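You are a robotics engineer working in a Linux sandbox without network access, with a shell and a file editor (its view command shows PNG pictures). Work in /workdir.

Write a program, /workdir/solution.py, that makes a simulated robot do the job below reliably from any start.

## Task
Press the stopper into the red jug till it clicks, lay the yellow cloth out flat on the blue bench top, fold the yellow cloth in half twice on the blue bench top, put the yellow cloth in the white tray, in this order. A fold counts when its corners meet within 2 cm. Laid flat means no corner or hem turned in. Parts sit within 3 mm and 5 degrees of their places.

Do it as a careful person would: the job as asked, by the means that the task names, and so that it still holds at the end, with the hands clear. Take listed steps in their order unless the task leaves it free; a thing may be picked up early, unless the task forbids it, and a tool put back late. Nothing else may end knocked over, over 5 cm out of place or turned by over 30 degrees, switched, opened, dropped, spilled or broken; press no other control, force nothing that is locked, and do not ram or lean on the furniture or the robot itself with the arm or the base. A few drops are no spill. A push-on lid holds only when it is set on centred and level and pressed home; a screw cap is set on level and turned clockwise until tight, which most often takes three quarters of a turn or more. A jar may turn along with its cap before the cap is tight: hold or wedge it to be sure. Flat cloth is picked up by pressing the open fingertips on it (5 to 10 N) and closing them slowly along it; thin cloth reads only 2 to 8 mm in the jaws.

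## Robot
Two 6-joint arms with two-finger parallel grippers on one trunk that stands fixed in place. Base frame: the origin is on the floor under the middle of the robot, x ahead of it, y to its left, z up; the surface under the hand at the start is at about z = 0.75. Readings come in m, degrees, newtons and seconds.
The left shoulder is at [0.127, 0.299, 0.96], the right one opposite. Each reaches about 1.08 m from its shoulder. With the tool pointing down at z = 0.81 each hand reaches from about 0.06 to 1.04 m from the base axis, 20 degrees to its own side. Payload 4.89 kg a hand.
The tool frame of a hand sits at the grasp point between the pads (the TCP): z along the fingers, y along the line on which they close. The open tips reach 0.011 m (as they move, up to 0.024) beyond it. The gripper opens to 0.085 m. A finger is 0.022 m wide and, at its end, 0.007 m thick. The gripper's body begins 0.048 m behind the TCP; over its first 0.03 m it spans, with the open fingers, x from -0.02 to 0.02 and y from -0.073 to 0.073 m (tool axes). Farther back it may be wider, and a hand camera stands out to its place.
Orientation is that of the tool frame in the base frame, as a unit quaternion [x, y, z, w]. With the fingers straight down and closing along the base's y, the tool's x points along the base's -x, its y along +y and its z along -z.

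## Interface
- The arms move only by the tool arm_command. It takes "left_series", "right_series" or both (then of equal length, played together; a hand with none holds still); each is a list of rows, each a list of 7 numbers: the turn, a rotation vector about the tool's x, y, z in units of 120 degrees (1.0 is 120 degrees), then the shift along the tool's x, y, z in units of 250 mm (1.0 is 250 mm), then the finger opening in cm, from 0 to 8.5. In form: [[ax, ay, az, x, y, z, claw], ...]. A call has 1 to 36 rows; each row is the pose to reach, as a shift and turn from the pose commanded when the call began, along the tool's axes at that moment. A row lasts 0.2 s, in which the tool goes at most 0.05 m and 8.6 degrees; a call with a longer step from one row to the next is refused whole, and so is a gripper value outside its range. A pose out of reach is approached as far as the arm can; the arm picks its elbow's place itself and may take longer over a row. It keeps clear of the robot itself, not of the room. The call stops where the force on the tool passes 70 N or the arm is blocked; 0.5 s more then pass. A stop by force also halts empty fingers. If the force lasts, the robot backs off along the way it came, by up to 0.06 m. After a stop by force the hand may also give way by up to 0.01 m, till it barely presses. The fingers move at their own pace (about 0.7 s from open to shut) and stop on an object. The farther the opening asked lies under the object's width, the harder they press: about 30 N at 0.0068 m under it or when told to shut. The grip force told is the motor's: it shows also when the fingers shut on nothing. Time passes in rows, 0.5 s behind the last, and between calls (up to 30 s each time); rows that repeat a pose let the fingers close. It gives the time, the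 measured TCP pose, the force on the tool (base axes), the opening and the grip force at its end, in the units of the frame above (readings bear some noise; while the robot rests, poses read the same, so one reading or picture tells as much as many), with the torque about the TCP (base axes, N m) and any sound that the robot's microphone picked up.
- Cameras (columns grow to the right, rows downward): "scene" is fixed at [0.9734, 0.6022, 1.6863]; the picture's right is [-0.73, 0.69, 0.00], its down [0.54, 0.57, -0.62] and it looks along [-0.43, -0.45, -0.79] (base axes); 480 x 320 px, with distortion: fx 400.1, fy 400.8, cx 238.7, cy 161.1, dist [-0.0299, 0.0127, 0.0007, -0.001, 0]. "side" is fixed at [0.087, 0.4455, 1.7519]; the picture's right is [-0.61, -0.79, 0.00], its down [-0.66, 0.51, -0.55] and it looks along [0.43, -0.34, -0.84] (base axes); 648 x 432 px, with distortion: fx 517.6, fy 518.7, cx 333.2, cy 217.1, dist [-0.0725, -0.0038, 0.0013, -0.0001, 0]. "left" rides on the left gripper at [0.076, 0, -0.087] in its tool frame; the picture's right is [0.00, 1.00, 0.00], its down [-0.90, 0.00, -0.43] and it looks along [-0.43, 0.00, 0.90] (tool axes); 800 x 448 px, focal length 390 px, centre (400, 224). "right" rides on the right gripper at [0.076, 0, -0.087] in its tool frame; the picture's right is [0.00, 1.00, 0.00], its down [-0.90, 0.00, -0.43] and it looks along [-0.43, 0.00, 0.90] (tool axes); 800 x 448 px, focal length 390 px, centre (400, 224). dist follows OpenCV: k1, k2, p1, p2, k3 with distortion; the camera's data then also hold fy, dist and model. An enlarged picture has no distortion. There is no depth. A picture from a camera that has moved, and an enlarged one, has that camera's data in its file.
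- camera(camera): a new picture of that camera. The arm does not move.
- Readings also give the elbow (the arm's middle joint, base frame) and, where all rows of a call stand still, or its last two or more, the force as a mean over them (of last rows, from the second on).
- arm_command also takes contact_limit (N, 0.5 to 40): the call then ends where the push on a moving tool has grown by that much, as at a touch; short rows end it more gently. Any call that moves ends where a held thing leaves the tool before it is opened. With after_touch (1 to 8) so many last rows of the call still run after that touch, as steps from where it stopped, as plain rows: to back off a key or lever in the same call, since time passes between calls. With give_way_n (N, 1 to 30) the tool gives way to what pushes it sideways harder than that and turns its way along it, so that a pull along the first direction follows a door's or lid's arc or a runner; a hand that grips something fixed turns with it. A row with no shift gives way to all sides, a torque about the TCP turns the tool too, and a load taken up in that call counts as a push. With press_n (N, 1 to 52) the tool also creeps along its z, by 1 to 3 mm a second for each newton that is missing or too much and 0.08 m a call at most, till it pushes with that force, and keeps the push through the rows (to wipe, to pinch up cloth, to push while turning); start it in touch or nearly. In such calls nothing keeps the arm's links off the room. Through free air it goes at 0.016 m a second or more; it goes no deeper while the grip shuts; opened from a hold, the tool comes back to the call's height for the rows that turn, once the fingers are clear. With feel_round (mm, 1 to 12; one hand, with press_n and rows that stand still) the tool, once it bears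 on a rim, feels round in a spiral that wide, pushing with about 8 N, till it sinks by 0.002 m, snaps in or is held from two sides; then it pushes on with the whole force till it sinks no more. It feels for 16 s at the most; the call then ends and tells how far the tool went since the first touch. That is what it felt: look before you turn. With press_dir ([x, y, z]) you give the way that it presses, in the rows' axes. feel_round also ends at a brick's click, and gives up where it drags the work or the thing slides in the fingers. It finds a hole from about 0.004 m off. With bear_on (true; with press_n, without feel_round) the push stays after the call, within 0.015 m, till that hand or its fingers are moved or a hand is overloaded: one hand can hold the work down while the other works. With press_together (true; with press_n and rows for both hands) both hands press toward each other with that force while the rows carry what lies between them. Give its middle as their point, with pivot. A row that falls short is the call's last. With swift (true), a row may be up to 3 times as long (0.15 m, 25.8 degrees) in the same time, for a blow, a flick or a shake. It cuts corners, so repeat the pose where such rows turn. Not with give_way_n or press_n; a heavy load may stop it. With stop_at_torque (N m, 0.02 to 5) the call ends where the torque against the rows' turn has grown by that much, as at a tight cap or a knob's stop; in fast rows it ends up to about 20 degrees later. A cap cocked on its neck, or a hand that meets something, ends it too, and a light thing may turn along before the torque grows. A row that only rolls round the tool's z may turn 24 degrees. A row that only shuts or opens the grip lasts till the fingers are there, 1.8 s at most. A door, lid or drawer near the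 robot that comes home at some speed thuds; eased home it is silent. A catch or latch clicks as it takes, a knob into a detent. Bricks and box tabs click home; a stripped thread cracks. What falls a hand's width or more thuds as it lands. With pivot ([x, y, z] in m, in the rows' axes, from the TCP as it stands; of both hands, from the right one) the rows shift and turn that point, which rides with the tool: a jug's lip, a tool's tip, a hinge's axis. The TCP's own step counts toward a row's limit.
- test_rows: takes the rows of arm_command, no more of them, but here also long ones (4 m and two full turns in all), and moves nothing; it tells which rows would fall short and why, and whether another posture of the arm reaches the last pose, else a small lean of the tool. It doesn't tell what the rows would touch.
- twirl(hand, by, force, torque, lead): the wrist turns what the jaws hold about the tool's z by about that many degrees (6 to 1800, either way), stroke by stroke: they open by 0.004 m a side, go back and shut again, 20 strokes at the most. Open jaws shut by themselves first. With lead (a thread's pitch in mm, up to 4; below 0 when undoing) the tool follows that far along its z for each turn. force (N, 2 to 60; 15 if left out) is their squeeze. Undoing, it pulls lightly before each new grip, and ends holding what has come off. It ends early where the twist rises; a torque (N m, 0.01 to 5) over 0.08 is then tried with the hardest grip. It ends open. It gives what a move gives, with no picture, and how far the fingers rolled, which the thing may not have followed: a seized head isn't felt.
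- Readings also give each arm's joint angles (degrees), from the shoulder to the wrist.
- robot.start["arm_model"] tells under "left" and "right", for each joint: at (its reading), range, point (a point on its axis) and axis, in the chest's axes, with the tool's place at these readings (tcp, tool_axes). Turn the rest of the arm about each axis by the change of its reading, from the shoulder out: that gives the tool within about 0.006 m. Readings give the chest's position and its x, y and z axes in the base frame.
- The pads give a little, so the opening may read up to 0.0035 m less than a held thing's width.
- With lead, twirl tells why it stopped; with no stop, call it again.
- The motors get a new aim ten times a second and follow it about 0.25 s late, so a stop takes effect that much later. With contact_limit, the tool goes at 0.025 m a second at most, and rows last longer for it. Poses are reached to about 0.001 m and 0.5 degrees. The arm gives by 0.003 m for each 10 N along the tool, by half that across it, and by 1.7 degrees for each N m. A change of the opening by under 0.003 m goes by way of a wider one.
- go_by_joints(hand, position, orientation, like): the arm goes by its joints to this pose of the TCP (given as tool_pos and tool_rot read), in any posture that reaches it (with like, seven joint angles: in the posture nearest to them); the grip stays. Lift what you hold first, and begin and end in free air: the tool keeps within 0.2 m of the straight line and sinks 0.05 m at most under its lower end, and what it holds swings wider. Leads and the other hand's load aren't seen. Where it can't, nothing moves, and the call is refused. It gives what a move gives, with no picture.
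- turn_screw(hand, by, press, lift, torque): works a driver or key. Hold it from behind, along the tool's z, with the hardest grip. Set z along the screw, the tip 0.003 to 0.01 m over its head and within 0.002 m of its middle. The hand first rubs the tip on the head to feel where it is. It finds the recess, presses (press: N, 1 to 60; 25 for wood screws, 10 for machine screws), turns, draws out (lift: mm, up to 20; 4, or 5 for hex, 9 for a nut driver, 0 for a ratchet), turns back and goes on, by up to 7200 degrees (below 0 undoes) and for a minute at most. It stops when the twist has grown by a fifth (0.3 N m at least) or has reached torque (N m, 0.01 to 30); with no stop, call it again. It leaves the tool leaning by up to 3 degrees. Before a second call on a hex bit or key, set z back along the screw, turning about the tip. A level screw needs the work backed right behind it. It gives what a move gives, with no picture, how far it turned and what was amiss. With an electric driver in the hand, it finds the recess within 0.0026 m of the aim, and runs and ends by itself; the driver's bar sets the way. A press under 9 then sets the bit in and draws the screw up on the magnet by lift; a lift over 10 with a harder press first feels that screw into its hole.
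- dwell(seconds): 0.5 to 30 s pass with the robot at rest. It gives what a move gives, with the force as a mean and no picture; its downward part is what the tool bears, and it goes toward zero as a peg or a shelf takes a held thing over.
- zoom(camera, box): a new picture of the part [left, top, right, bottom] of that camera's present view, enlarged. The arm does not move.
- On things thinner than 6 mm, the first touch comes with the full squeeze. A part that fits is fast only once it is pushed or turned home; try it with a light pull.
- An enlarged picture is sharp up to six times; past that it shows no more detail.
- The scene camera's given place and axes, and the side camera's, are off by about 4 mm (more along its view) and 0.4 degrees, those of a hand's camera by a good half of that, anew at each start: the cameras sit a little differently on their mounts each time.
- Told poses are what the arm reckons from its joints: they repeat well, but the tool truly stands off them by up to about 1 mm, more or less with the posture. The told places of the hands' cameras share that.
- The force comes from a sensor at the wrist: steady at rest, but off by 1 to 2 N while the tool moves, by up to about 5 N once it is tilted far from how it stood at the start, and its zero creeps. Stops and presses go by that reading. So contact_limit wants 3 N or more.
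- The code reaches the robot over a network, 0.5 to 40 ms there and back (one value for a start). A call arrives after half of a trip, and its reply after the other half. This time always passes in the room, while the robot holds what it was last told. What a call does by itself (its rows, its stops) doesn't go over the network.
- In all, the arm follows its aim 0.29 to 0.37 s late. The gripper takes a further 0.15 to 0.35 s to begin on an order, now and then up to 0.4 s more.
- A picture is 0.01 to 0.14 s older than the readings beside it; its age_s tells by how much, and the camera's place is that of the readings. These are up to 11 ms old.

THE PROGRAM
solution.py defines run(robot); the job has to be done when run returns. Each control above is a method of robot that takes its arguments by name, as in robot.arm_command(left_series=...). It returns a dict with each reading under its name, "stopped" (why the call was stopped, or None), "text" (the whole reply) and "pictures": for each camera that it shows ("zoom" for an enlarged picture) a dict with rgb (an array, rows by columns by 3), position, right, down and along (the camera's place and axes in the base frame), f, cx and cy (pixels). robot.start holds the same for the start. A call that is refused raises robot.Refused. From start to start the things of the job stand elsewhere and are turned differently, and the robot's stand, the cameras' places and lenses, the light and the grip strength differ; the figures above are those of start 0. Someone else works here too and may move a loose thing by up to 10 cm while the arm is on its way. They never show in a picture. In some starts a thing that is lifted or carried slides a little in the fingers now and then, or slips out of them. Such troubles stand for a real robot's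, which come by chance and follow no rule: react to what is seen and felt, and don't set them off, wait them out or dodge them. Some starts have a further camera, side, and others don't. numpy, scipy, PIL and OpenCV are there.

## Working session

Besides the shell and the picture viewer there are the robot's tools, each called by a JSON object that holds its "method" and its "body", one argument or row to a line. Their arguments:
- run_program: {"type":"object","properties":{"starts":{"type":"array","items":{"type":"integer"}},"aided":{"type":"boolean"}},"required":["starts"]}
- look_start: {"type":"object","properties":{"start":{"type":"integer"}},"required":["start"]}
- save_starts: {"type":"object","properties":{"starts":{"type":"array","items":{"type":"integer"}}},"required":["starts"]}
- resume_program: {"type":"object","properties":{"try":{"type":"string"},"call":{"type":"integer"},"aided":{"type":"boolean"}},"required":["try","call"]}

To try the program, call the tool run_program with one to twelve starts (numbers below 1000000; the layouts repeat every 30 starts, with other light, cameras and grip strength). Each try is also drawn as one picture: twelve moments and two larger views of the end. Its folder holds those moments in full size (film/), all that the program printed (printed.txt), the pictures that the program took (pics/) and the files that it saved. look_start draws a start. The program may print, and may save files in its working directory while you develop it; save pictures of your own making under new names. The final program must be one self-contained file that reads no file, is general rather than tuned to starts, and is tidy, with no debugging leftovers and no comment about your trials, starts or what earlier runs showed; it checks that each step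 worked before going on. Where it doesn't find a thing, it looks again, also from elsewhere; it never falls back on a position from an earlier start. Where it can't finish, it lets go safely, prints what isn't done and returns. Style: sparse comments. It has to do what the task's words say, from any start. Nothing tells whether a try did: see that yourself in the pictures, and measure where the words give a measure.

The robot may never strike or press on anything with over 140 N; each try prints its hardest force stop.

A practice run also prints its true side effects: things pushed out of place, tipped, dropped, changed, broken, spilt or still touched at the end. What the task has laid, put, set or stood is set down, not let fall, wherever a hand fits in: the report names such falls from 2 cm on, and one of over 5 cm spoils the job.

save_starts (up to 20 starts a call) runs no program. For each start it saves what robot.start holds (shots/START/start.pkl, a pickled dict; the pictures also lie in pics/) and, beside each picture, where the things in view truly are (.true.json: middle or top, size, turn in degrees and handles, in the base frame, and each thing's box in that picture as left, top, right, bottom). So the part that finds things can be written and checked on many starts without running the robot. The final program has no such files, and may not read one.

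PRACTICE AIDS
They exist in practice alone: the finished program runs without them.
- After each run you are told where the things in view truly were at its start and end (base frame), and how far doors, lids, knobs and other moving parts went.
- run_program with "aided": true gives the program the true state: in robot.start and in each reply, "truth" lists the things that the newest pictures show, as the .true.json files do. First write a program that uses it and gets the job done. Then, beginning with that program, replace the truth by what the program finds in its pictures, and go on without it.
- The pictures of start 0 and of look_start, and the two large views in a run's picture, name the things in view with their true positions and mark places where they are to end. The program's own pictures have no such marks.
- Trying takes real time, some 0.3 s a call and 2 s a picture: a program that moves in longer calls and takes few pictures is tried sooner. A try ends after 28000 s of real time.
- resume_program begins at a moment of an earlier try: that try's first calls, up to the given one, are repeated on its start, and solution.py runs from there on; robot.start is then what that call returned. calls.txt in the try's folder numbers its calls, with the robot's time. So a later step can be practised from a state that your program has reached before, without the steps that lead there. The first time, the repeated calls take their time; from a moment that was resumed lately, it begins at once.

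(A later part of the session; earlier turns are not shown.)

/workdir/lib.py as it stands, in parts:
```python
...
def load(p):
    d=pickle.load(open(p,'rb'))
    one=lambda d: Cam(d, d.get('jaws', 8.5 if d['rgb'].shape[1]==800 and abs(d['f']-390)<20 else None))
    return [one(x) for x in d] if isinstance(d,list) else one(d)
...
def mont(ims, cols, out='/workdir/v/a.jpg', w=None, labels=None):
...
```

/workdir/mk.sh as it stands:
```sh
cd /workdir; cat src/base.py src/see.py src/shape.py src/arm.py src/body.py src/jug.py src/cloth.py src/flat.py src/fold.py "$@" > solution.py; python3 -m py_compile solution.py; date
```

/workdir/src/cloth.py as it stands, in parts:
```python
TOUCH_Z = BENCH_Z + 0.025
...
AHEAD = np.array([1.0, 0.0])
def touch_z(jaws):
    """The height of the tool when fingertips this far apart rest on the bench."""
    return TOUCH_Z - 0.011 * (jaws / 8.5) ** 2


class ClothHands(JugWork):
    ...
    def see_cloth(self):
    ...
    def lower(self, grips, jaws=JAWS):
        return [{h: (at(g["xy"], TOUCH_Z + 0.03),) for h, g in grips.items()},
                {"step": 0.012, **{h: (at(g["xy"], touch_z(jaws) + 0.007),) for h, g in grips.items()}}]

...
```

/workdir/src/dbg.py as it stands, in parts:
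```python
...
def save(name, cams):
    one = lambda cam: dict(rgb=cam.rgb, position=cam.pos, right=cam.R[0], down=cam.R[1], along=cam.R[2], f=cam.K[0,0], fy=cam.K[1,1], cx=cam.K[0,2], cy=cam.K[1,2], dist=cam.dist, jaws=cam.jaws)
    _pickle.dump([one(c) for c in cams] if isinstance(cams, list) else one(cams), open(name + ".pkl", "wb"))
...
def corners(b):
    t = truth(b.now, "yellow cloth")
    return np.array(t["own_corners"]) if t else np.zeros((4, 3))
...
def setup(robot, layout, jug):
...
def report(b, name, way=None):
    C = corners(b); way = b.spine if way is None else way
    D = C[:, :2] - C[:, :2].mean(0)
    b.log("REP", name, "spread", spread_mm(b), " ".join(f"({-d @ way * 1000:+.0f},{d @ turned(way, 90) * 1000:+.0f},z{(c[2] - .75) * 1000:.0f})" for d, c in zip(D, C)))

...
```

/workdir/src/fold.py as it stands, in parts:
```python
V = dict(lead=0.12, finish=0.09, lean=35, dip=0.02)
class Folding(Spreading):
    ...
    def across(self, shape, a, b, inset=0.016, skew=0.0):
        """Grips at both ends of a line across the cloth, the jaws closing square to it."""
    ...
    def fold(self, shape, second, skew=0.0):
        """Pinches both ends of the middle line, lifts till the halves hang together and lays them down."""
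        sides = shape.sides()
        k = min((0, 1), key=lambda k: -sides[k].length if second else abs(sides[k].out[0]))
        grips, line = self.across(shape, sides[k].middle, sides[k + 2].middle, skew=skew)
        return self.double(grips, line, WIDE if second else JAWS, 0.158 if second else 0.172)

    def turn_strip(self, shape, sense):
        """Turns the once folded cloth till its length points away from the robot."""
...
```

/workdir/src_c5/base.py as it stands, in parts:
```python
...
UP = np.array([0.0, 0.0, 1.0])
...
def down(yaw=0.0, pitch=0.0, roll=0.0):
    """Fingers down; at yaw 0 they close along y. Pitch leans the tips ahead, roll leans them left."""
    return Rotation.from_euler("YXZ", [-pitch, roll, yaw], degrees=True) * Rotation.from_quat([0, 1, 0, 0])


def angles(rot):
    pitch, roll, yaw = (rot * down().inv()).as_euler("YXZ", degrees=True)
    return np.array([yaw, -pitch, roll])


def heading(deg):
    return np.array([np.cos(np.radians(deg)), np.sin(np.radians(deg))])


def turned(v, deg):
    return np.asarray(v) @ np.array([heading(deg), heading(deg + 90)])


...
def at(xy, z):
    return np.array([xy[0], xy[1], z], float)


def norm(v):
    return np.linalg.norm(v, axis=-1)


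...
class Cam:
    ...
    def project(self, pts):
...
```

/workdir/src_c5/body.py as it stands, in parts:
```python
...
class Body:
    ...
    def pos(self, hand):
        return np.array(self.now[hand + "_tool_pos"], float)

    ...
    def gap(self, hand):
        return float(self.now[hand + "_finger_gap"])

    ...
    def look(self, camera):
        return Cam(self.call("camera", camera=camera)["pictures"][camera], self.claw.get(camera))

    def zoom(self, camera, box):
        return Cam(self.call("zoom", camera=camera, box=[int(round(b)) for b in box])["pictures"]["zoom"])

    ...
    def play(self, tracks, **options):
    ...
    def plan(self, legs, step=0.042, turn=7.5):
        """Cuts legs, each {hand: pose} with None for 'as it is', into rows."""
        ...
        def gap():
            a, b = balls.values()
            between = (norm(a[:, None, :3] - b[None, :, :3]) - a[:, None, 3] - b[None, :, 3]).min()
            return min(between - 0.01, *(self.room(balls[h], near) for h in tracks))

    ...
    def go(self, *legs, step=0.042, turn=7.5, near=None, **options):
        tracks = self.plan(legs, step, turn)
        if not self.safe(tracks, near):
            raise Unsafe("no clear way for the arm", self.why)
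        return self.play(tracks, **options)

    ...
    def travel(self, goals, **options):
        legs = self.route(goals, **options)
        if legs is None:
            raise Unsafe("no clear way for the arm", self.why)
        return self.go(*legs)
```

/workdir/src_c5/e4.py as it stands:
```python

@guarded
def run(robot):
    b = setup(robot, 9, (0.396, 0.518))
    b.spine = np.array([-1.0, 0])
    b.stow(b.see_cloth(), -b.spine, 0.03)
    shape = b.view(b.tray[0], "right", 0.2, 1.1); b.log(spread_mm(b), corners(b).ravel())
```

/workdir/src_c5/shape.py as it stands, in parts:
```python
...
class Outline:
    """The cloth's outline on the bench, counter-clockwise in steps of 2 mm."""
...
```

```bash
cd /workdir; cat src/fold.py src/dbg.py src/e2.py src/e4.py; cat rep.sh show.sh; cat fake.py lib.py t20.py
```

```text
V = dict(lead=0.12, finish=0.09, lean=35, dip=0.02)


class Folding(Spreading):
    def brushed(self, grips, swing, middle, way, length, floor=BENCH_Z):
        """Legs that hang the held spine, brush the free hems along till they trail together, and lay it about the middle."""
        centre = np.mean([g["xy"] for g in grips.values()], 0)
        lead, finish, lean, dip = V["lead"], V["finish"], V["lean"], V["dip"]

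        def pose(xy, z, part=1.0, lean=0):
            return {h: (at(xy + turned(g["xy"] - centre, swing * part) * 0.985, z), (g["yaw"] + swing * part, *(-lean * way)))
                    for h, g in grips.items()}

        end = middle + (finish - 0.03) * way
        touch, top = end - (0.01 + finish + lead) * way, BENCH_Z + length + 0.06
        rise = [pose(centre, top, 0)] + [pose(centre + (touch - centre) * t, top, t) for t in (0.33, 0.67, 1)]
        lay = [pose(touch + 0.01 * way, floor + length - dip + 0.005), pose(touch + (0.01 + lead) * way, floor + length - dip),
               pose(end - 0.4 * finish * way, floor + 0.095, lean=lean / 2),
               pose(end - 0.012 * way, floor + 0.06, lean=lean), dict(pose(end, floor + 0.039, lean=lean), step=0.012)]
        return rise, lay, {h: (p - down(*a).apply([0, 0, 0.06]), None, 2.5) for h, (p, a) in pose(end, floor + 0.039, lean=lean).items()}

    def across(self, shape, a, b, inset=0.016, skew=0.0):
        """Grips at both ends of a line across the cloth, the jaws closing square to it."""
        ends = dict(zip(HANDS, sorted([a, b], key=lambda p: -p[1])))
        line, grips = unit(ends["left"] - ends["right"]), {}
        for h, s in SIGN.items():
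            edge = shape.nearest(ends[h])
            grips[h] = dict(edge=edge, xy=ends[h] + line * ((edge - ends[h]) @ line - s * inset), yaw=bearing(line) - 90 - 90 * s + skew)
        return grips, bearing(line)

    def double(self, grips, line, jaws, length):
        way = -AHEAD
        for middle in (np.array([max(self.edge + 0.125, 0.58), self.site[1]]) + [x, y] for x in (0, -0.02) for y in (0, -0.04, 0.04)):
            rise, lay, leave = self.brushed(grips, wrap(90 - line), middle, way, length)
            if self.route(self.hover(grips, jaws), self.lower(grips, jaws) + [{h: (None, None, 0.0) for h in grips}] + rise + lay + [leave]):
                break
        else:
            self.log("no fold", self.why)
            return False
        self.log("fold", middle, grips, jaws)
        if not self.pinch(grips, jaws):
            return False
        self.carry(*rise, step=0.03)
        hung(self, "hang %s" % [self.gap(h) for h in HANDS])
        self.carry(*lay[:2], step=0.02)
        hung(self, "brush")
        self.carry(*lay[2:], step=0.025)
        hung(self, "down")
        self.release(HANDS, 2.5)
        self.cloth, self.spine = middle, way
        return True

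    def fold(self, shape, second, skew=0.0):
        """Pinches both ends of the middle line, lifts till the halves hang together and lays them down."""
        sides = shape.sides()
        k = min((0, 1), key=lambda k: -sides[k].length if second else abs(sides[k].out[0]))
        grips, line = self.across(shape, sides[k].middle, sides[k + 2].middle, skew=skew)
        return self.double(grips, line, WIDE if second else JAWS, 0.158 if second else 0.172)

    def turn_strip(self, shape, sense):
        """Turns the once folded cloth till its length points away from the robot."""
        side = max(shape.sides(), key=lambda s: s.length)
        line = wrap(bearing(side.out), 180) + 90 - 20 * sense
        goal = np.array([max(self.edge + 0.2, 0.6), self.site[1]])
        if self.slide([(shape.quad().mean(0), line), (goal, 90 + 52 * sense)], 0.12):
            self.cloth, self.spine = goal, turned(self.spine, 72 * sense)
            return True
        return False

    def refold(self, shape):
        spine = max(shape.sides(), key=lambda s: s.out @ self.spine)
        along = turned(spine.out, 90) * spine.length / 2
        grips, line = self.across(shape, spine.middle - 0.015 * spine.out + along, spine.middle - 0.015 * spine.out - along)
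        return self.double(grips, line, WIDE, 0.15)

    def stow(self, shape, inset=0.015, jaws=WIDE, press=9, lateral=0.0):
        """Pinches the folded cloth at its spine and lays it into the tray."""
        hand = "right"
        side = max(shape.sides(), key=lambda s: s.out @ self.spine)
        middle, _, turn = self.tray[:3]
        for way in sorted((heading(turn + a) for a in (0, 90, 180, 270)), key=lambda w: -w @ side.out):
            swing = wrap(bearing(way) - bearing(side.out))
            spot = side.middle + lateral * turned(side.out, -90)
            grips = {hand: dict(edge=shape.nearest(spot), xy=spot - inset * side.out, yaw=self.best_yaw(hand, side.out, swing))}
            rise, lay, leave = self.brushed(grips, swing, middle - 0.012 * way + lateral * turned(way, -90), way, 0.148, BENCH_Z + 0.006)
            legs = self.route({"left": self.aside("left"), **self.hover(grips, jaws)}, self.lower(grips, jaws) + rise + lay[:2])
            if legs:
                break
        else:
            return False
        self.log("stow", inset, jaws, grips, way)
        self.go(*legs)
        if not self.pinch(grips, jaws, press):
            return False
        self.carry(*rise, step=0.03)
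        self.snap("hang", 0.15)
        self.carry(*lay, step=0.02, near="tray")
        self.snap("laid", 0.15)
        self.release([hand], 2.5, "tray")
        return True


Job = Folding

import time as _time, pickle as _pickle, json as _json
_T0 = _time.time()
def truth(reply, name):
    for x in reply.get("truth") or []:
        if x["name"] == name: return x
def save(name, cams):
    one = lambda cam: dict(rgb=cam.rgb, position=cam.pos, right=cam.R[0], down=cam.R[1], along=cam.R[2], f=cam.K[0,0], fy=cam.K[1,1], cx=cam.K[0,2], cy=cam.K[1,2], dist=cam.dist, jaws=cam.jaws)
    _pickle.dump([one(c) for c in cams] if isinstance(cams, list) else one(cams), open(name + ".pkl", "wb"))
np.set_printoptions(precision=4, suppress=True, linewidth=200)
def _log(self, *a):
    with open("log.txt", "a") as f:
        print(f"[{self.now['time']:.1f} {_time.time()-_T0:.0f}s c{self.ncall}]", *a, file=f)
Body.log = _log
Body.ncall = 0
_call = Body.call
def _call2(self, name, **args):
    r = _call(self, name, **args)
    self.ncall += 1
    extra = [l for l in r["text"].split("\n") if not l.startswith(("left_", "right_", "chest", "time", "left joints", "right joints"))]
    with open("log.txt", "a") as f:
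        if name in ("camera", "zoom"):
            print(f"      c{self.ncall} {name} {args}", file=f)
        else:
            hs = [h for h in HANDS if h + "_series" in args]
            print(f"      c{self.ncall} t{r['time']:.1f}", {k: v for k, v in args.items() if "series" not in k}, *[f"{h[0]}:{len(args[h+'_series'])} p{self.pos(h)} a{angles(self.rot(h)).round(0)} f{self.force(h)} g{self.gap(h)} {r[h+'_gripper_force']}" for h in hs], [e[:170] for e in extra] or "", file=f)
    if r.get("truth"):
        with open("truth.jsonl", "a") as f: print(_json.dumps(dict(call=self.ncall, name=name, truth=r["truth"])), file=f)
    return r
Body.call = _call2
def guarded(f):
    def run(robot):
        import traceback
        try: f(robot)
        except Exception:
            open("log.txt", "a").write(traceback.format_exc()); print("EXC")
    return run
def resumed(robot, layout):
    st = _pickle.load(open(f"/workdir/shots/{layout}/start.pkl", "rb"))
    class R:
        start = st
        Refused = robot.Refused
        def __getattr__(self, k): return getattr(robot, k)
    b = Job(R())
    b.now = robot.start
    b.claw = {h: min(round(b.gap(h) * 100, 1), 8.5) if b.gap(h) > 0.01 else 0.0 for h in HANDS}
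    return b

def corners(b):
    t = truth(b.now, "yellow cloth")
    return np.array(t["own_corners"]) if t else np.zeros((4, 3))
def _snap(b, name, half=0.2):
    p = (b.pos("left") + b.pos("right")) / 2 - 0.07 * UP if norm(b.pos("left") - b.pos("right")) < 0.4 else min((b.pos(h) for h in HANDS), key=lambda p: p[2]) - 0.05 * UP
    cam = Cam(b.robot.start["pictures"]["scene"]); u, v = cam.project(p); r = cam.K[0, 0] * half / norm(p - cam.pos)
    box = [max(u - r, 0), max(v - r * .8, 0), min(u + r, cam.w), min(v + r * .8, cam.h)]
    if box[2] - box[0] > 20 and box[3] - box[1] > 20: save(f"zoom{b.ncall:03d}{name}", b.zoom("scene", box))
    b.log(name, "spread", spread_mm(b), corners(b).ravel(), [b.pos(h) for h in HANDS], [b.gap(h) for h in HANDS])
Body.snap = _snap
def setup(robot, layout, jug):
    b = resumed(robot, layout)
    T = {}
    import glob
    for f in glob.glob(f'/workdir/shots/{layout}/pics/*.true.json'):
        for t in _json.load(open(f))['things']: T[t['name']] = t
    c = np.array(T['blue bench top']['top'][:2]); b.bench = np.array([c - [.345, .605], c + [.345, .605]])
    b.tray = (c + [-.13, -.32], np.array([.115, .115]), 0.0, True); b.jug = np.array(jug); b.stoppered = True
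    b.choose_site(); b.cloth = b.site
    return b

def spread_mm(b):
    C = corners(b); return round(1000 * norm(C[:, None] - C[None]).max())

def report(b, name, way=None):
    C = corners(b); way = b.spine if way is None else way
    D = C[:, :2] - C[:, :2].mean(0)
    b.log("REP", name, "spread", spread_mm(b), " ".join(f"({-d @ way * 1000:+.0f},{d @ turned(way, 90) * 1000:+.0f},z{(c[2] - .75) * 1000:.0f})" for d, c in zip(D, C)))

def hung(b, name):
    b.look("scene"); C = corners(b); L, R = b.pos("left"), b.pos("right"); u = unit((L - R)[:2]); m = (L + R) / 2
    b.log("REP", name, " ".join(f"({(c - m)[:2] @ turned(u, -90) * 1000:+.0f},{(c - m)[:2] @ u * 1000:+.0f},z{(c[2] - m[2]) * 1000:.0f})" for c in C), f"w{norm(L - R) * 1000:.0f}", b.force("left").round(1))

import os
@guarded
def run(robot):
    b = ClothWork(robot)
    n = int(os.getcwd().split("start")[-1].split("/")[0]) if "start" in os.getcwd() else int(robot.start["left_tool_pos"][0] * 1e4)
    V.update(along=(0.014, 0.04)[n % 2], tent=n % 3 > 0)
    b.log("VAR", V["along"], "T" if V["tent"] else "D")
    b.overview()
    heap = max((Outline(c, b.bench.mean(0), (0.4, 0.65), b.bench, 0.002) for c in b.views), key=lambda s: s.area)
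    st = b.search(b.stopper_in_view, "stopper")
    b.locate_jug()
    b.take_stopper(st)
    if b.set_stopper(): b.push_stopper()
    if b.handle is None: b.locate_jug()
    b.park_jug()
    b.choose_site()
    b.log(b.bench, b.tray, b.site)
    shape = b.open_out(b.view(heap.middle), 10)
    b.fold(shape, False)
    shape = b.view(b.site)
    b.fold(shape, True, (0.016, 0.016), 9, 5.5)
    shape = b.view(b.site)

V.update(shift=-0.006, shift_r=-0.006, lead=0.08)
@guarded
def run(robot):
    b = setup(robot, 9, (0.396, 0.518))
    b.cloth = np.array([0.6, 0.035])
    shape = Outline([Cam(p, 8.5) for p in _pickle.load(open("/workdir/runs/036_start9/view028.pkl", "rb"))], b.cloth, 0.3, b.bench)
    sides = shape.sides(); k = min((0, 1), key=lambda k: -sides[k].length)
    grips, line = b.across(shape, sides[k].middle, sides[k + 2].middle)
    grips["left"]["xy"] += heading(line + 90) * V.get("shift", 0) - heading(line) * V.get("more", 0)
    grips["right"]["xy"] += heading(line + 90) * V.get("shift_r", 0)
    b.double(grips, line, V.get("jaws", 8.5), 0.158)
    shape = b.see_cloth(); report(b, f"fold2")
cd /workdir; for d in runs/$1*; do grep -hE '^\[[^]]*\] REP' $d/log.txt | sed "s/^\[[^]]*\] REP/${d#runs/}/"; grep -A14 Traceback $d/log.txt | tail -3 | cut -c1-200; done
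# sh show.sh 029_start9 : log lines + zooms + last view
cd /workdir; grep '^\[' runs/$1/log.txt | sed 's/np.float64//g; s/array//g; s/  */ /g' | cut -c1-200 | tail -${2:-9}; grep -A12 Traceback runs/$1/log.txt | tail -4
python3 - $1 <<'P'
from lib import *
d='runs/'+sys.argv[1]; fs=sorted(glob.glob(d+'/zoom*.pkl'))[-7:]; ims=[load(f).rgb for f in fs]; L=[os.path.basename(f)[4:-4] for f in fs]
c=load(sorted(glob.glob(d+'/view*.pkl'))[-1]); B=np.array([[0,-1],[1.3,1.]]); sh=Outline(c,(0.6,0),(0.4,0.65),B,0.004)
ims.append(Map(c,sh.middle,(0.13,0.17),0.001,0.755).rgb.clip(0,255).astype(np.uint8)); L.append('end')
mont(ims,4,w=360,labels=L)
P
# kinematic stand-in for the robot with a flat renderer: checks motion code offline
import lib
from lib import *
class Fake:
    class Refused(Exception): pass
    def __init__(s, n):
        s.start=start(n); s.st={k:v for k,v in s.start.items() if k not in('pictures','arm_model')}; s.arms={h:Arm(s.start,h) for h in HANDS}; s.q={h:s.arms[h].at.copy() for h in HANDS}
        s.T=things(n); s.st['stopped']=None; s.st['left_gripper_force']=s.st['right_gripper_force']=20; s.st['text']=''
        b=np.array(s.T['blue bench top']['top'][:2]); s.bench=np.array([b-[.345,.605],b+[.345,.605]]); s.tray=b+[-.13,-.32]
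        s.cloth=np.array(s.T['yellow cloth']['corners'])[:,:2]
    def camera(s, camera):
        h=camera if camera in HANDS else 'left'
        R=Rotation.from_quat(s.st[h+'_tool_rot']); p=np.array(s.st[h+'_tool_pos'])
        pic=dict(position=p+R.apply([.076,0,-.087]),right=R.apply([0,1,0]),down=R.apply(unit([-.9,0,-.43])),along=R.apply(unit([-.43,0,.9])),f=390,cx=400,cy=224,rgb=np.full((448,800,3),60,np.uint8))
        cam=Cam(pic); px=np.dstack(np.meshgrid(np.arange(800),np.arange(448))).astype(float)
        xy=cam.on_plane(px,0.75)[...,:2]; im=pic['rgb']
        im[inside(xy,s.bench)]=(35,65,130)
        im[inside(cam.on_plane(px,0.782)[...,:2],np.array([s.tray-.115,s.tray+.115]))]=200
        m=np.zeros((2000,2000),np.uint8); cv2.fillPoly(m,[np.int32((s.cloth+[0,1])[:,::-1]*1000)],1)
        c=np.clip(((xy+[0,1])*1000).astype(int),0,1999); im[m[c[...,0],c[...,1]]>0]=(170,140,15)
        return dict(s.st,pictures={camera:pic})
    def arm_command(s, **a):
        for h in HANDS:
            rows=a.get(h+'_series')
            if not rows: continue
            assert len(rows)<=36
            p0=np.array(s.st[h+'_tool_pos']); r0=Rotation.from_quat(s.st[h+'_tool_rot']); pp,rr=p0,r0
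            if a.get('contact_limit'): rows=rows[:max(1,len(rows)//2)]
            for row in rows:
                p=p0+r0.apply(np.array(row[3:6])*0.25); r=r0*Rotation.from_rotvec(np.array(row[:3])*120,degrees=True)
                k=3 if a.get('swift') else 1
                assert norm(p-pp)<=0.05*k and np.degrees((rr.inv()*r).magnitude())<=8.6*k,(norm(p-pp),np.degrees((rr.inv()*r).magnitude()))
                pp,rr=p,r; q=s.arms[h].solve(p,r,s.q[h]); assert q is not None; s.q[h]=q
            s.st[h+'_tool_pos']=p.tolist(); s.st[h+'_tool_rot']=r.as_quat().tolist(); s.st[h+'_finger_gap']=max(row[6]/100,0.002)
            j=np.zeros(7); j[s.arms[h].keep]=np.degrees(s.q[h]); s.st[h+'_joint angles']=j.tolist()
        s.st['time']+=0.2*len(a.get('left_series') or a.get('right_series'))+0.5
        return dict(s.st,pictures={})
def program():
    G={}
    for f in 'base see shape arm body jug cloth flat fold'.split(): exec(compile(open(f'/workdir/src/{f}.py').read(),f+'.py','exec'),G)
    G['save']=lambda *a:None; G['Body'].log=lambda *a:None; G['Body'].ncall=0; G['Body'].snap=lambda *a:None
    return G
import pickle, cv2, numpy as np, glob, json, os, sys
exec(open('/workdir/src/base.py').read()); exec(open('/workdir/src/arm.py').read())
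exec(open("/workdir/src/see.py").read()); exec(open("/workdir/src/shape.py").read())
def load(p):
    d=pickle.load(open(p,'rb'))
    one=lambda d: Cam(d, d.get('jaws', 8.5 if d['rgb'].shape[1]==800 and abs(d['f']-390)<20 else None))
    return [one(x) for x in d] if isinstance(d,list) else one(d)
np.set_printoptions(precision=3,suppress=True,linewidth=200)
def start(s): return pickle.load(open(f'/workdir/shots/{s}/start.pkl','rb'))
def things(s):
    T={}
    for f in glob.glob(f'/workdir/shots/{s}/pics/*.true.json'):
        for t in json.load(open(f))['things']: T[t['name']]=t
    return T
def tri(cs,ps):
    A=np.zeros((3,3));b=np.zeros(3)
    for c,p in zip(cs,ps):
        r=c.rays(np.array(p,float)); M=np.eye(3)-np.outer(r,r); A+=M;b+=M@c.pos
    return np.linalg.solve(A,b)
def mont(ims, cols, out='/workdir/v/a.jpg', w=None, labels=None):
    ims=[i if i.ndim==3 else np.dstack([i]*3) for i in ims]
    if w: ims=[cv2.resize(i,(w,int(i.shape[0]*w/i.shape[1])),interpolation=cv2.INTER_AREA if i.shape[1]>w else cv2.INTER_CUBIC) for i in ims]
    H=max(i.shape[0] for i in ims); W=max(i.shape[1] for i in ims)
    rows=(len(ims)+cols-1)//cols
    M=np.zeros((rows*H,cols*W,3),np.uint8)
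    for k,i in enumerate(ims):
        i=np.ascontiguousarray(i).copy()
        if labels: cv2.putText(i,str(labels[k]),(4,16),0,0.5,(255,255,255),1,cv2.LINE_AA)
        M[k//cols*H:k//cols*H+i.shape[0],k%cols*W:k%cols*W+i.shape[1]]=i
    cv2.imwrite(out,M[:,:,::-1],[cv2.IMWRITE_JPEG_QUALITY,90])
from fake import *
import traceback
G=program(); G['hung']=lambda *a:None
sq=np.array([[-1,-1],[1,-1],[1,1],[-1,1]])*0.1675
for n in eval(sys.argv[1]):
    r=Fake(n); b=G['Job'](r); b.bench=r.bench; b.tray=(r.tray,np.array([.115,.115]),0.,True); b.jug=np.array([b.bench[0, 0] + 0.065, b.bench[1, 1] - 0.07]); b.choose_site()
    def put(c,a,sc=1): r.cloth=c+turned(sq*sc,a); b.cloth=c; return b.see_cloth()
    o=[]
    def t(name,f):
        try: v=f(); o.append(f"{name}:{'Y' if v else str(b.why).replace('array','').replace(' ','')[:70]}")
        except Exception as e: o.append(f"{name}:EXC{str(e).replace('np.float64','')[:200]} {[f.name+str(f.lineno) for f in traceback.extract_tb(e.__traceback__)][2:]}")
    for a in (2,35): t('f1',lambda:b.fold(put(b.site,a),False))
    c=b.cloth
    for s in (1,-1):
        t('turn',lambda:b.turn_strip(put(c,90,[1,.49]),s))
        t('f2',lambda:b.fold(put(b.cloth,90+72*s,[1,.49]),True))
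    t('re',lambda:b.refold(put(c,0,.49)))
    t('stow',lambda:b.stow(put(c,0,.49)))
    print(n,b.site,*o)
```

```bash
cd /workdir; for r in 035 036 037 038 039 040 041 042 043 044; do sh rep.sh $r; done | cut -c1-210; tail -1 runs/044_start9/truth.jsonl | python3 -c "
import json,sys
d=json.loads(sys.stdin.read())
for t in d['truth']:
    if 'cloth' in t['name']: print(t)"
```

```text
035_start9 hang [0.002, 0.0024] (+18,-165,z-173) (+15,-157,z-169) (+2,+168,z-175) (+16,+162,z-170) w295 [ 0.2  0.7 -1.2]
035_start9 brush (+57,-168,z-150) (+52,-161,z-150) (+53,+168,z-150) (+60,+161,z-150) w295 [ 0.5  0.  -0.4]
035_start9 fold1 spread 337 (+3,+169,z1) (-1,+162,z1) (-0,-168,z1) (-1,-163,z7)
035_start9 turned spread 337 (+2,+169,z1) (-2,+163,z1) (+0,-168,z1) (-0,-163,z6)
035_start9 hang [0.0032, 0.0024] (+17,+83,z-155) (+13,+73,z-153) (-12,+66,z-173) (-28,+71,z-154) w133 [ 0.5  0.1 -0.9]
035_start9 brush (+51,+85,z-137) (+45,+80,z-136) (+47,+74,z-137) (+21,+80,z-137) w135 [ 0.4  0.2 -0.7]
035_start9 fold2 spread 20 (+2,-5,z4) (-1,-1,z3) (+9,+6,z1) (-10,+1,z1)
035_start9 hang [0.0076, 0.0036] (+15,+65,z-139) (+13,+60,z-138) (-6,+63,z-142) (-16,+69,z-126) w135 [ 0.8 -0.6 -1.5]
035_start9 brush (+40,+65,z-129) (+37,+60,z-129) (+33,+63,z-129) (-1,+70,z-128) w136 [ 0.5 -0.9 -1.3]
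035_start9 refold spread 19 (+3,+1,z5) (+4,+4,z5) (+5,+1,z2) (-13,-5,z1)
035_start9 tray spread 28 (-9,-12,z7) (+9,-0,z13) (+12,+1,z5) (-14,+12,z5)
036_start9 hang [0.0024, 0.002] (+20,-163,z-171) (+15,-159,z-168) (-3,+166,z-175) (+15,+163,z-172) w295 [ 0.1  0.  -1.1]
036_start9 brush (+59,-165,z-150) (+51,-162,z-150) (+48,+167,z-150) (+59,+162,z-150) w295 [ 0.4 -0.2 -0.7]
036_start9 fold1 spread 336 (+4,+168,z1) (-1,+164,z1) (-3,-168,z1) (-1,-163,z6)
036_start9 turned spread 337 (+3,+168,z1) (-1,+164,z1) (-2,-169,z1) (+0,-164,z5)
036_start9 hang [0.0032, 0.0024] (+11,+81,z-156) (+10,+68,z-155) (-10,+62,z-175) (-24,+72,z-157) w134 [ 0.2  0.  -1.6]
036_start9 brush (+53,+83,z-137) (+47,+77,z-135) (+50,+68,z-137) (+27,+79,z-137) w135 [ 0.1  0.2 -1.2]
036_start9 fold2 spread 22 (+0,-5,z3) (-3,-1,z2) (+11,+9,z1) (-8,-2,z1)
036_start9 tray spread 26 (-8,-8,z7) (-6,-3,z7) (+13,-5,z5) (+1,+16,z5)
037_start9 hang [0.0028, 0.0032] (+20,+77,z-156) (+17,+67,z-153) (-7,+59,z-176) (-23,+67,z-156) w147 [ 0.2 -0.4 -1.1]
037_start9 brush (+58,+79,z-137) (+51,+74,z-136) (+52,+66,z-137) (+26,+74,z-137) w145 [-0.1  0.  -1.1]
037_start9 fold2 {'inset': 0.005, 'shift': 0.0, 'jaws': 8.5} spread 25 (+0,-5,z3) (-3,-2,z2) (+12,+10,z1) (-10,-2,z1)
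038_start9 hang [0.0036, 0.0032] (+17,+82,z-155) (+15,+70,z-155) (-4,+74,z-158) (-23,+84,z-137) w134 [ 0.1  0.1 -1.2]
038_start9 brush (+48,+86,z-136) (+47,+77,z-137) (+43,+75,z-137) (+6,+85,z-137) w135 [ 0.1 -0.1 -1.5]
038_start9 fold2 {'inset': 0.016, 'shift': 0.008, 'jaws': 8.5} spread 28 (+8,-4,z2) (+7,+4,z1) (+5,+6,z1) (-20,-6,z1)
039_start9 hang [0.0032, 0.0032] (+1,+83,z-156) (+7,+58,z-170) (-14,+73,z-176) (-28,+82,z-154) w137 [ 0.5 -0.7 -1. ]
039_start9 brush (+53,+87,z-137) (+65,+56,z-137) (+49,+73,z-135) (+19,+83,z-137) w136 [ 0.9 -0.4 -1.4]
039_start9 fold2 {'inset': 0.016, 'shift': 0.0, 'jaws': 6.2} spread 33 (-8,-10,z2) (+11,+14,z7) (+9,+3,z1) (-13,-8,z1)
040_start9 base 0:166,162,170,164/86 6.4:157,153,157,152/64 4.2:145,141,147,143/42 2.1:136,132,138,133/21 1.0:134,131,136,126/9 0.0:133,130,139,129/4 open:159,157,174,162/86 up:159,157,174,162/85
040_start9 s4 0:159,157,173,161/86 6.4:149,146,161,150/65 4.2:141,137,152,140/43 2.1:132,127,140,127/20 1.0:131,128,138,126/11 0.0:130,126,137,124/8 open:159,156,171,156/85 up:159,156,171,156/85
040_start9 p18 0:159,156,166,150/88 6.4:122,118,132,114/84 4.2:122,118,132,114/84 2.1:122,118,132,114/84 1.0:122,118,132,114/84 0.0:122,118,132,114/84 open:125,121,133,116/88 up:147,144,159,143/87
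040_start9 p4 0:151,146,164,147/85 6.4:141,138,153,135/63 4.2:131,127,142,125/41 2.1:121,117,133,115/21 1.0:117,113,130,112/13 0.0:116,113,129,112/11 open:141,137,151,134/86 up:141,137,151,134/85
041_start9 hang [0.0032, 0.0032] (+15,+81,z-156) (+14,+69,z-156) (-7,+61,z-175) (-21,+72,z-156) w135 [-0.2  0.1 -0.6]
041_start9 brush (+49,+86,z-135) (+47,+79,z-135) (+49,+72,z-136) (+26,+83,z-136) w136 [ 0.3  0.3 -1.4]
041_start9 down (+142,+84,z-38) (+140,+79,z-38) (+142,+72,z-39) (+121,+84,z-39) w135 [-0.3 -0.8 -1.4]
041_start9 fold2 {'lead': 0.12, 'finish': 0.09, 'lean': 35, 'dip': 0.02} spread 24 (+5,-4,z3) (+4,+1,z2) (+6,+8,z1) (-15,-4,z1)
042_start9 -1 0 z0.148:38,85 34,80^ 39,71 12,81 | z0.135:54,86 48,81 54,72 28,82 | z0.12:76,86 70,82 76,73 50,83
042_start9 -1 15 z0.148:45,84 43,78 47,70 24,80 | z0.135:63,85 59,79 65,72 42,82 | z0.12:85,85 80,80 86,72 64,83
042_start9 -1 30 z0.148:44,84^ 44,77^ 54,70 32,78 | z0.135:60,86 58,79 75,72 53,79 | z0.12:82,87 79,81 95,74 73,81
042_start9 -1 45 z0.148:42,83^ 43,73^ 55,66 29,74 | z0.135:58,86 57,77^ 78,70 55,77 | z0.12:77,86^ 75,78^ 97,71 74,77
042_start9 1 0 z0.148:16,85 20,78 30,71 54,78^ | z0.135:35,84 43,76 48,72 66,79 | z0.12:49,85 56,76 60,73 77,79
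042_start9 1 -20 z0.148:31,85 36,77 37,71 62,77^ | z0.135:47,86 56,78 57,72 73,78 | z0.12:61,86 68,78 70,72 86,79
043_start9 hang [0.0043, 0.0028] (+17,+84,z-138) (+16,+73,z-139) (-5,+78,z-176) (-21,+90,z-156) w137 [ 0.3 -0.5 -1.6]
043_start9 brush (+37,+84,z-133) (+34,+77,z-131) (+62,+74,z-137) (+28,+89,z-137) w135 [ 0.3 -0.3 -1.6]
043_start9 down (+124,+85,z-34) (+120,+79,z-35) (+151,+77,z-38) (+121,+90,z-38) w135 [-0.7 -0.4 -1.2]
043_start9 fold2 spread 33 (-5,-3,z5) (-9,+3,z4) (+22,+6,z1) (-8,-8,z1)
044_start9 hang [0.0032, 0.0028] (+8,+81,z-140) (+12,+60,z-148) (-5,+61,z-175) (-19,+69,z-156) w136 [ 0.  -1.  -1.8]
044_start9 brush (+28,+82,z-136) (+36,+64,z-136) (+52,+61,z-137) (+28,+71,z-137) w134 [ 0.6  0.  -1.6]
044_start9 down (+126,+82,z-39) (+129,+63,z-36) (+145,+60,z-39) (+122,+70,z-39) w135 [-0.7 -0.6 -1.4]
044_start9 fold2 spread 24 (-6,-5,z6) (-2,+8,z6) (+15,+3,z3) (-7,-7,z1)
{'name': 'yellow cloth', 'centre': [0.545, 0.011, 0.754], 'corners': [[0.647, 0.073, 0.753], [0.464, 0.1, 0.764], [0.454, -0.063, 0.75], [0.614, -0.081, 0.751]], 'top_z': 0.78, 'own_corners': [[0.626, 0.081, 0.756], [0.63, 0.068, 0.756], [0.647, 0.073, 0.753], [0.625, 0.083, 0.751]], 'lies_open': 0.27}
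```

```bash
cd /workdir; sed -i 's/^V.update.*/V.update(shift=0.004, shift_r=0.004, lead=0.08)/' src/e4.py; sh mk.sh src/dbg.py src/e4.py
```

```text
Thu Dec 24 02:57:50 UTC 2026
```

{"method": "resume_program", "body": {
  "try": "036_start9",
  "call": 173,
  "aided": true
}}

```text
start 9: the program ran to its end; ended at 377 s after 19 calls; force stops 0; side effects: none; picture: runs/045_start9/film.png
truly, at the start (base frame, m): small red jug middle [0.456, 0.155, 0.842], turned -58.0 degrees; small black stopper middle [0.515, 0.283, 0.77], turned 6.0 degrees; yellow cloth middle [0.713, 0.253, 0.769], its own corners [[0.621, 0.269, 0.775], [0.671, 0.15, 0.77], [0.719, 0.153, 0.751], [0.721, 0.376, 0.751]], 27% lying open; blue bench top top [0.675, -0.02, 0.75], turned -90.0 degrees; tray top [0.545, -0.34, 0.754], turned -90.0 degrees; white tray middle [0.545, -0.34, 0.766], turned -90.0 degrees
truly, at the end (base frame, m): small red jug middle [0.39, 0.528, 0.842], turned -58.0 degrees; small black stopper middle [0.396, 0.518, 0.931], turned 4.0 degrees; yellow cloth middle [0.581, 0.037, 0.753], its own corners [[0.663, 0.118, 0.752], [0.662, 0.115, 0.752], [0.665, 0.107, 0.751], [0.639, 0.118, 0.751]], 25% lying open; blue bench top top [0.675, -0.02, 0.75], turned -90.0 degrees; tray top [0.545, -0.34, 0.754], turned -90.0 degrees; white tray middle [0.545, -0.34, 0.766], turned -90.0 degrees
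```

```bash
cd /workdir; sh rep.sh 045
```

```text
045_start9 hang [0.0032, 0.0036] (+18,+81,z-155) (+16,+71,z-153) (-5,+63,z-175) (-18,+72,z-155) w136 [ 0.2  0.1 -0.7]
045_start9 brush (+54,+85,z-137) (+48,+81,z-136) (+53,+73,z-137) (+24,+82,z-137) w135 [ 0.1 -0.1 -1.6]
045_start9 down (+145,+83,z-37) (+142,+79,z-38) (+145,+71,z-38) (+119,+82,z-38) w135 [-0.4 -0.3 -1.4]
045_start9 fold2 spread 28 (+6,-4,z2) (+5,-1,z2) (+8,+7,z1) (-18,-4,z1)
```

```bash
cd /workdir; cp src/e4.py src/e4_f2.py; cat > src/e4.py <<'E'

V.update(lead=0.08)
@guarded
def run(robot):
    b = setup(robot, 9, (0.396, 0.518))
    shape = b.see_cloth()
    b.spine = -AHEAD; report(b, "flat")
    V.update(lead=0.06, finish=0.14)
    b.fold(shape, False, -28)
    shape = b.see_cloth(); report(b, "fold1")
    b.turn_strip(shape, 1)
    shape = b.see_cloth(); report(b, "turned")
    V.update(lead=0.08, finish=0.09)
    b.fold(shape, True)
    shape = b.see_cloth(); report(b, "fold2")
E
sh mk.sh src/dbg.py src/e4.py
```

```text
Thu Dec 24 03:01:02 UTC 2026
```

{"method": "resume_program", "body": {
  "try": "028_start9",
  "call": 145,
  "aided": true
}}

```text
start 9: the program ran to its end; ended at 378 s after 48 calls; force stops 0; side effects: none; picture: runs/046_start9/film.png
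truly, at the start (base frame, m): small red jug middle [0.456, 0.155, 0.842], turned -58.0 degrees; small black stopper middle [0.515, 0.283, 0.77], turned 6.0 degrees; yellow cloth middle [0.713, 0.253, 0.769], its own corners [[0.621, 0.269, 0.775], [0.671, 0.15, 0.77], [0.719, 0.153, 0.751], [0.721, 0.376, 0.751]], 27% lying open; blue bench top top [0.675, -0.02, 0.75], turned -90.0 degrees; tray top [0.545, -0.34, 0.754], turned -90.0 degrees; white tray middle [0.545, -0.34, 0.766], turned -90.0 degrees
truly, at the end (base frame, m): small red jug middle [0.39, 0.528, 0.842], turned -58.0 degrees; small black stopper middle [0.396, 0.518, 0.931], turned 4.0 degrees; yellow cloth middle [0.587, 0.021, 0.761], its own corners [[0.666, 0.11, 0.755], [0.692, 0.053, 0.752], [0.639, -0.002, 0.751], [0.622, 0.125, 0.751]], 29% lying open; blue bench top top [0.675, -0.02, 0.75], turned -90.0 degrees; tray top [0.545, -0.34, 0.754], turned -90.0 degrees; white tray middle [0.545, -0.34, 0.766], turned -90.0 degrees
```

```bash
cd /workdir; sh rep.sh 046
```

```text
046_start9 flat spread 469 (+167,+163,z1) (-158,+164,z1) (-168,-164,z5) (+158,-163,z1)
046_start9 hang [0.0013, 0.0015] (+7,-176,z-184) (+5,-151,z-181) (-9,+176,z-168) (+10,+154,z-202) w296 [ 0.4 -0.1 -1. ]
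046_start9 brush (+66,-174,z-149) (+55,-150,z-151) (+29,+175,z-151) (+75,+153,z-151) w295 [ 0.5  0.2 -1.1]
046_start9 down (+173,-173,z-36) (+169,-150,z-38) (+146,+180,z-38) (+185,+160,z-36) w295 [-0.3 -0.4 -1.2]
046_start9 fold1 spread 353 (+7,+177,z4) (+2,+154,z1) (-23,-175,z1) (+16,-155,z2)
046_start9 turned spread 355 (+10,+178,z3) (+4,+154,z1) (-26,-176,z1) (+12,-156,z2)
046_start9 hang [0.0028, 0.0028] (+22,+67,z-158) (+28,+11,z-181) (-6,+1,z-201) (+3,+85,z-141) w139 [ 0.2 -0.2 -1.6]
046_start9 brush (+58,+75,z-136) (+87,+17,z-136) (+32,-36,z-136) (+6,+88,z-136) w139 [ 0.7  0.  -1.4]
046_start9 down (+145,+75,z-36) (+171,+19,z-38) (+119,-36,z-39) (+101,+90,z-39) w139 [-0.6 -0.6 -1.3]
046_start9 fold2 spread 128 (+11,-38,z5) (+37,+19,z2) (-16,+74,z1) (-33,-53,z1)
```

```bash
cd /workdir; cp src/e4_f2.py src/e4.py; sed -i 's/^V.update.*/V.update(shift=0.004, shift_r=0.002, lead=0.08, jaws=7.4)/' src/e4.py; sh mk.sh src/dbg.py src/e4.py
```

```text
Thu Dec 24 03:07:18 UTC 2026
```

{"method": "resume_program", "body": {
  "try": "036_start9",
  "call": 173,
  "aided": true
}}

```text
start 9: the program ran to its end; ended at 377 s after 19 calls; force stops 0; side effects: none; picture: runs/047_start9/film.png
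truly, at the start (base frame, m): small red jug middle [0.456, 0.155, 0.842], turned -58.0 degrees; small black stopper middle [0.515, 0.283, 0.77], turned 6.0 degrees; yellow cloth middle [0.713, 0.253, 0.769], its own corners [[0.621, 0.269, 0.775], [0.671, 0.15, 0.77], [0.719, 0.153, 0.751], [0.721, 0.376, 0.751]], 27% lying open; blue bench top top [0.675, -0.02, 0.75], turned -90.0 degrees; tray top [0.545, -0.34, 0.754], turned -90.0 degrees; white tray middle [0.545, -0.34, 0.766], turned -90.0 degrees
truly, at the end (base frame, m): small red jug middle [0.39, 0.528, 0.842], turned -58.0 degrees; small black stopper middle [0.396, 0.518, 0.931], turned 4.0 degrees; yellow cloth middle [0.584, 0.035, 0.759], its own corners [[0.665, 0.116, 0.751], [0.661, 0.112, 0.751], [0.655, 0.068, 0.766], [0.644, 0.113, 0.751]], 26% lying open; blue bench top top [0.675, -0.02, 0.75], turned -90.0 degrees; tray top [0.545, -0.34, 0.754], turned -90.0 degrees; white tray middle [0.545, -0.34, 0.766], turned -90.0 degrees
```

```bash
cd /workdir; sh rep.sh 047
```

```text
047_start9 hang [0.0032, 0.0028] (+13,+81,z-157) (+13,+72,z-156) (-6,+45,z-188) (-21,+72,z-154) w134 [-0.1  0.  -1.5]
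047_start9 brush (+65,+79,z-137) (+60,+75,z-137) (+64,+30,z-123) (+36,+76,z-137) w136 [ 0.3  0.4 -1.4]
047_start9 down (+145,+80,z-38) (+141,+76,z-38) (+135,+32,z-23) (+124,+77,z-38) w135 [-0.1 -0.8 -1.3]
047_start9 fold2 spread 51 (+9,-14,z1) (+5,-10,z1) (-1,+34,z16) (-12,-11,z1)
```

```bash
cd /workdir; cat > src/e5.py <<'E'

V.update(shift=0.002, jaws=8.5, inset=0.016, press=9)
@guarded
def run(robot):
    b = setup(robot, 9, (0.396, 0.518))
    b.cloth = np.array([0.6, 0.035])
    shape = Outline([Cam(p, 8.5) for p in _pickle.load(open("/workdir/runs/036_start9/view028.pkl", "rb"))], b.cloth, 0.3, b.bench)
    sides = shape.sides(); k = min((0, 1), key=lambda k: -sides[k].length)
    grips, line = b.across(shape, sides[k].middle, sides[k + 2].middle, V["inset"])
    xy = grips["left"]["xy"] + heading(line + 90) * V["shift"]
    u = heading(line); J = V["jaws"]
    eye = at(xy + 0.115 * u, 0.815)
    a = angles(Rotation.from_euler("z", line - 90, degrees=True) * down(-90, 0, -42))
    b.log(xy, line, eye, a)
    b.go({"left": (at(xy + 0.3 * u, 1.0), a, 8.5)})
    b.travel({"right": (at(xy, TOUCH_Z + 0.07), line, J)})
    b.go(*b.lower({"right": dict(xy=xy)}, J))
    b.play(b.plan([{"left": (eye + 0.05 * UP, a)}, {"left": (eye, a), "rest": 1}]))
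    def pic(name, z=0.77, r=0.062):
        cam = b.look("left") if name == "a" else pic.cam; pic.cam = cam
        c, v = cam.project(at(xy + 0.016 * u, z)); w = 390 * r / norm(at(xy, z) - cam.pos)
        save(f"zoom{b.ncall:03d}{name}", b.zoom("left", [c - w, max(v - w * .6, 0), c + w, v + w * .6]))
        C = corners(b); b.log("REP", name, [round(1000 * float(norm((c - at(xy, .751))[:2] @ turned(u, 90) * np.ones(1)))) for c in C], (C[:, 2] - b.pos("right")[2]).round(3), b.gap("right"), b.pos("right")[2])
    b.go({"rows": 4, "right": ()}, press_n=V["press"]) if 0 else b.play(b.plan([{"rows": 4, "right": ()}]), press_n=V["press"])
    pic("a")
    for claw in np.linspace(J, 0, 6)[1:]:
        b.play(b.plan([{"rows": 2, "ease": True, "right": (None, None, claw)}]), press_n=V["press"])
        pic(f"{claw:.1f}")
    for dz in (0.015, 0.025):
        b.play(b.plan([{"right": (b.pos("right") + dz * UP,), "step": 0.015}]))
        pic(f"up{dz}", 0.785)
E
sh mk.sh src/dbg.py src/e5.py
```

```text
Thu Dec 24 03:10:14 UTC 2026
```

{"method": "resume_program", "body": {
  "try": "036_start9",
  "call": 173,
  "aided": true
}}

```text
start 9: the program ran to its end; ended at 366 s after 21 calls; force stops 0; side effects: pc cloth is still touched; picture: runs/048_start9/film.png
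truly, at the start (base frame, m): small red jug middle [0.456, 0.155, 0.842], turned -58.0 degrees; small black stopper middle [0.515, 0.283, 0.77], turned 6.0 degrees; yellow cloth middle [0.713, 0.253, 0.769], its own corners [[0.621, 0.269, 0.775], [0.671, 0.15, 0.77], [0.719, 0.153, 0.751], [0.721, 0.376, 0.751]], 27% lying open; blue bench top top [0.675, -0.02, 0.75], turned -90.0 degrees; tray top [0.545, -0.34, 0.754], turned -90.0 degrees; white tray middle [0.545, -0.34, 0.766], turned -90.0 degrees
truly, at the end (base frame, m): small red jug middle [0.39, 0.528, 0.842], turned -58.0 degrees; small black stopper middle [0.396, 0.518, 0.931], turned 4.0 degrees; yellow cloth middle [0.603, 0.049, 0.763], its own corners [[0.737, 0.107, 0.751], [0.734, 0.102, 0.751], [0.505, 0.171, 0.751], [0.522, 0.169, 0.754]], 42% lying open; blue bench top top [0.675, -0.02, 0.75], turned -90.0 degrees; tray top [0.545, -0.34, 0.754], turned -90.0 degrees; white tray middle [0.545, -0.34, 0.766], turned -90.0 degrees
```

```bash
cd /workdir; sh rep.sh 048; cat > zm.py <<'E'
from lib import *
d='runs/'+sys.argv[1]; fs=sorted(glob.glob(d+'/zoom*.pkl')); mont([load(f).rgb for f in fs],int(sys.argv[2]),w=int(sys.argv[3]),labels=[os.path.basename(f)[4:-4] for f in fs])
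E
python3 zm.py 048_start9 3 480
```

```text
048_start9 a [168, 164, 168, 163] [-0.01  -0.01  -0.01  -0.006] 0.0855 0.7615
048_start9 6.8 [159, 156, 155, 151] [-0.016 -0.016 -0.016 -0.012] 0.0685 0.7674
048_start9 5.1 [147, 144, 146, 141] [-0.021 -0.021 -0.021 -0.017] 0.0504 0.7716
048_start9 3.4 [137, 134, 137, 130] [-0.023 -0.023 -0.023 -0.019] 0.0316 0.7742
048_start9 1.7 [132, 128, 131, 122] [-0.024 -0.024 -0.024 -0.019] 0.0153 0.7751
048_start9 0.0 [127, 125, 131, 119] [-0.024 -0.024 -0.024 -0.02 ] 0.0028 0.7752
048_start9 up0.015 [124, 122, 134, 122] [-0.034 -0.034 -0.034 -0.029] 0.0028 0.7853
048_start9 up0.025 [110, 109, 130, 114] [-0.06  -0.06  -0.06  -0.057] 0.0028 0.8109
```

View /workdir/v/a.jpg

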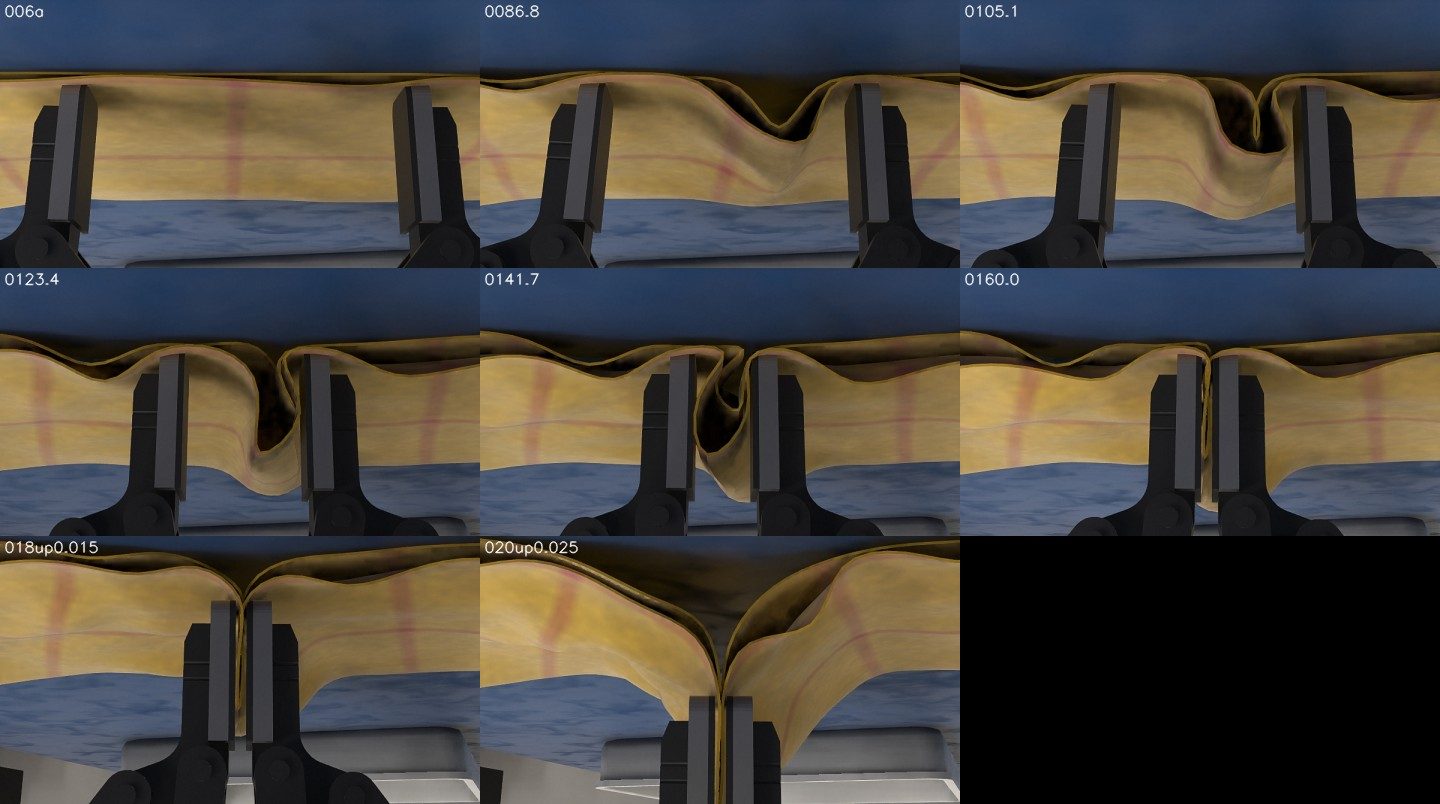

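```bash
cd /workdir; python3 - <<'E'
s=open('src/e5.py').read()
i=s.index('    b.go({"rows": 4, "right": ()}')
s=s[:i]+'''    def press(): b.play(b.plan([{"rows": 4, "right": ()}]), press_n=V["press"])
    def close(claw): b.play(b.plan([{"rows": 2, "ease": True, "right": (None, None, claw)}]), press_n=V["press"]); pic(f"{claw:.1f}")
    press(); pic("a"); close(V["first"])
    b.play(b.plan([{"right": (b.pos("right") + 0.012 * UP,)}, {"right": (None, None, V["second"])}, {"right": (at(xy, touch_z(V["second"]) + 0.007),), "step": 0.012}]))
    press(); pic("again")
    for claw in np.linspace(V["second"], 0, 5)[1:]: close(claw)
    b.play(b.plan([{"right": (b.pos("right") + 0.04 * UP,), "step": 0.015}])); pic("up", 0.785)
    b.play(b.plan([{"left": (eye + 0.1 * u + 0.05 * UP,)}, {"right": (b.pos("right") + 0.2 * UP,), "step": 0.025, "rest": 3}]))
    b.look("scene"); b.log("REP hang", (norm(corners(b) - b.pos("right")) * 1000).round())
'''
s=s.replace('V.update(shift=0.002, jaws=8.5, inset=0.016, press=9)','V.update(shift=0.002, jaws=4.2, first=2.2, second=7.0, inset=0.016, press=9)')
open('src/e5.py','w').write(s)
E
sed -i 's/load(f).rgb for/load(f).rgb[::-1,::-1] for/' zm.py; sh mk.sh src/dbg.py src/e5.py
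```

```text
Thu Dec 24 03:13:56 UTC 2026
```

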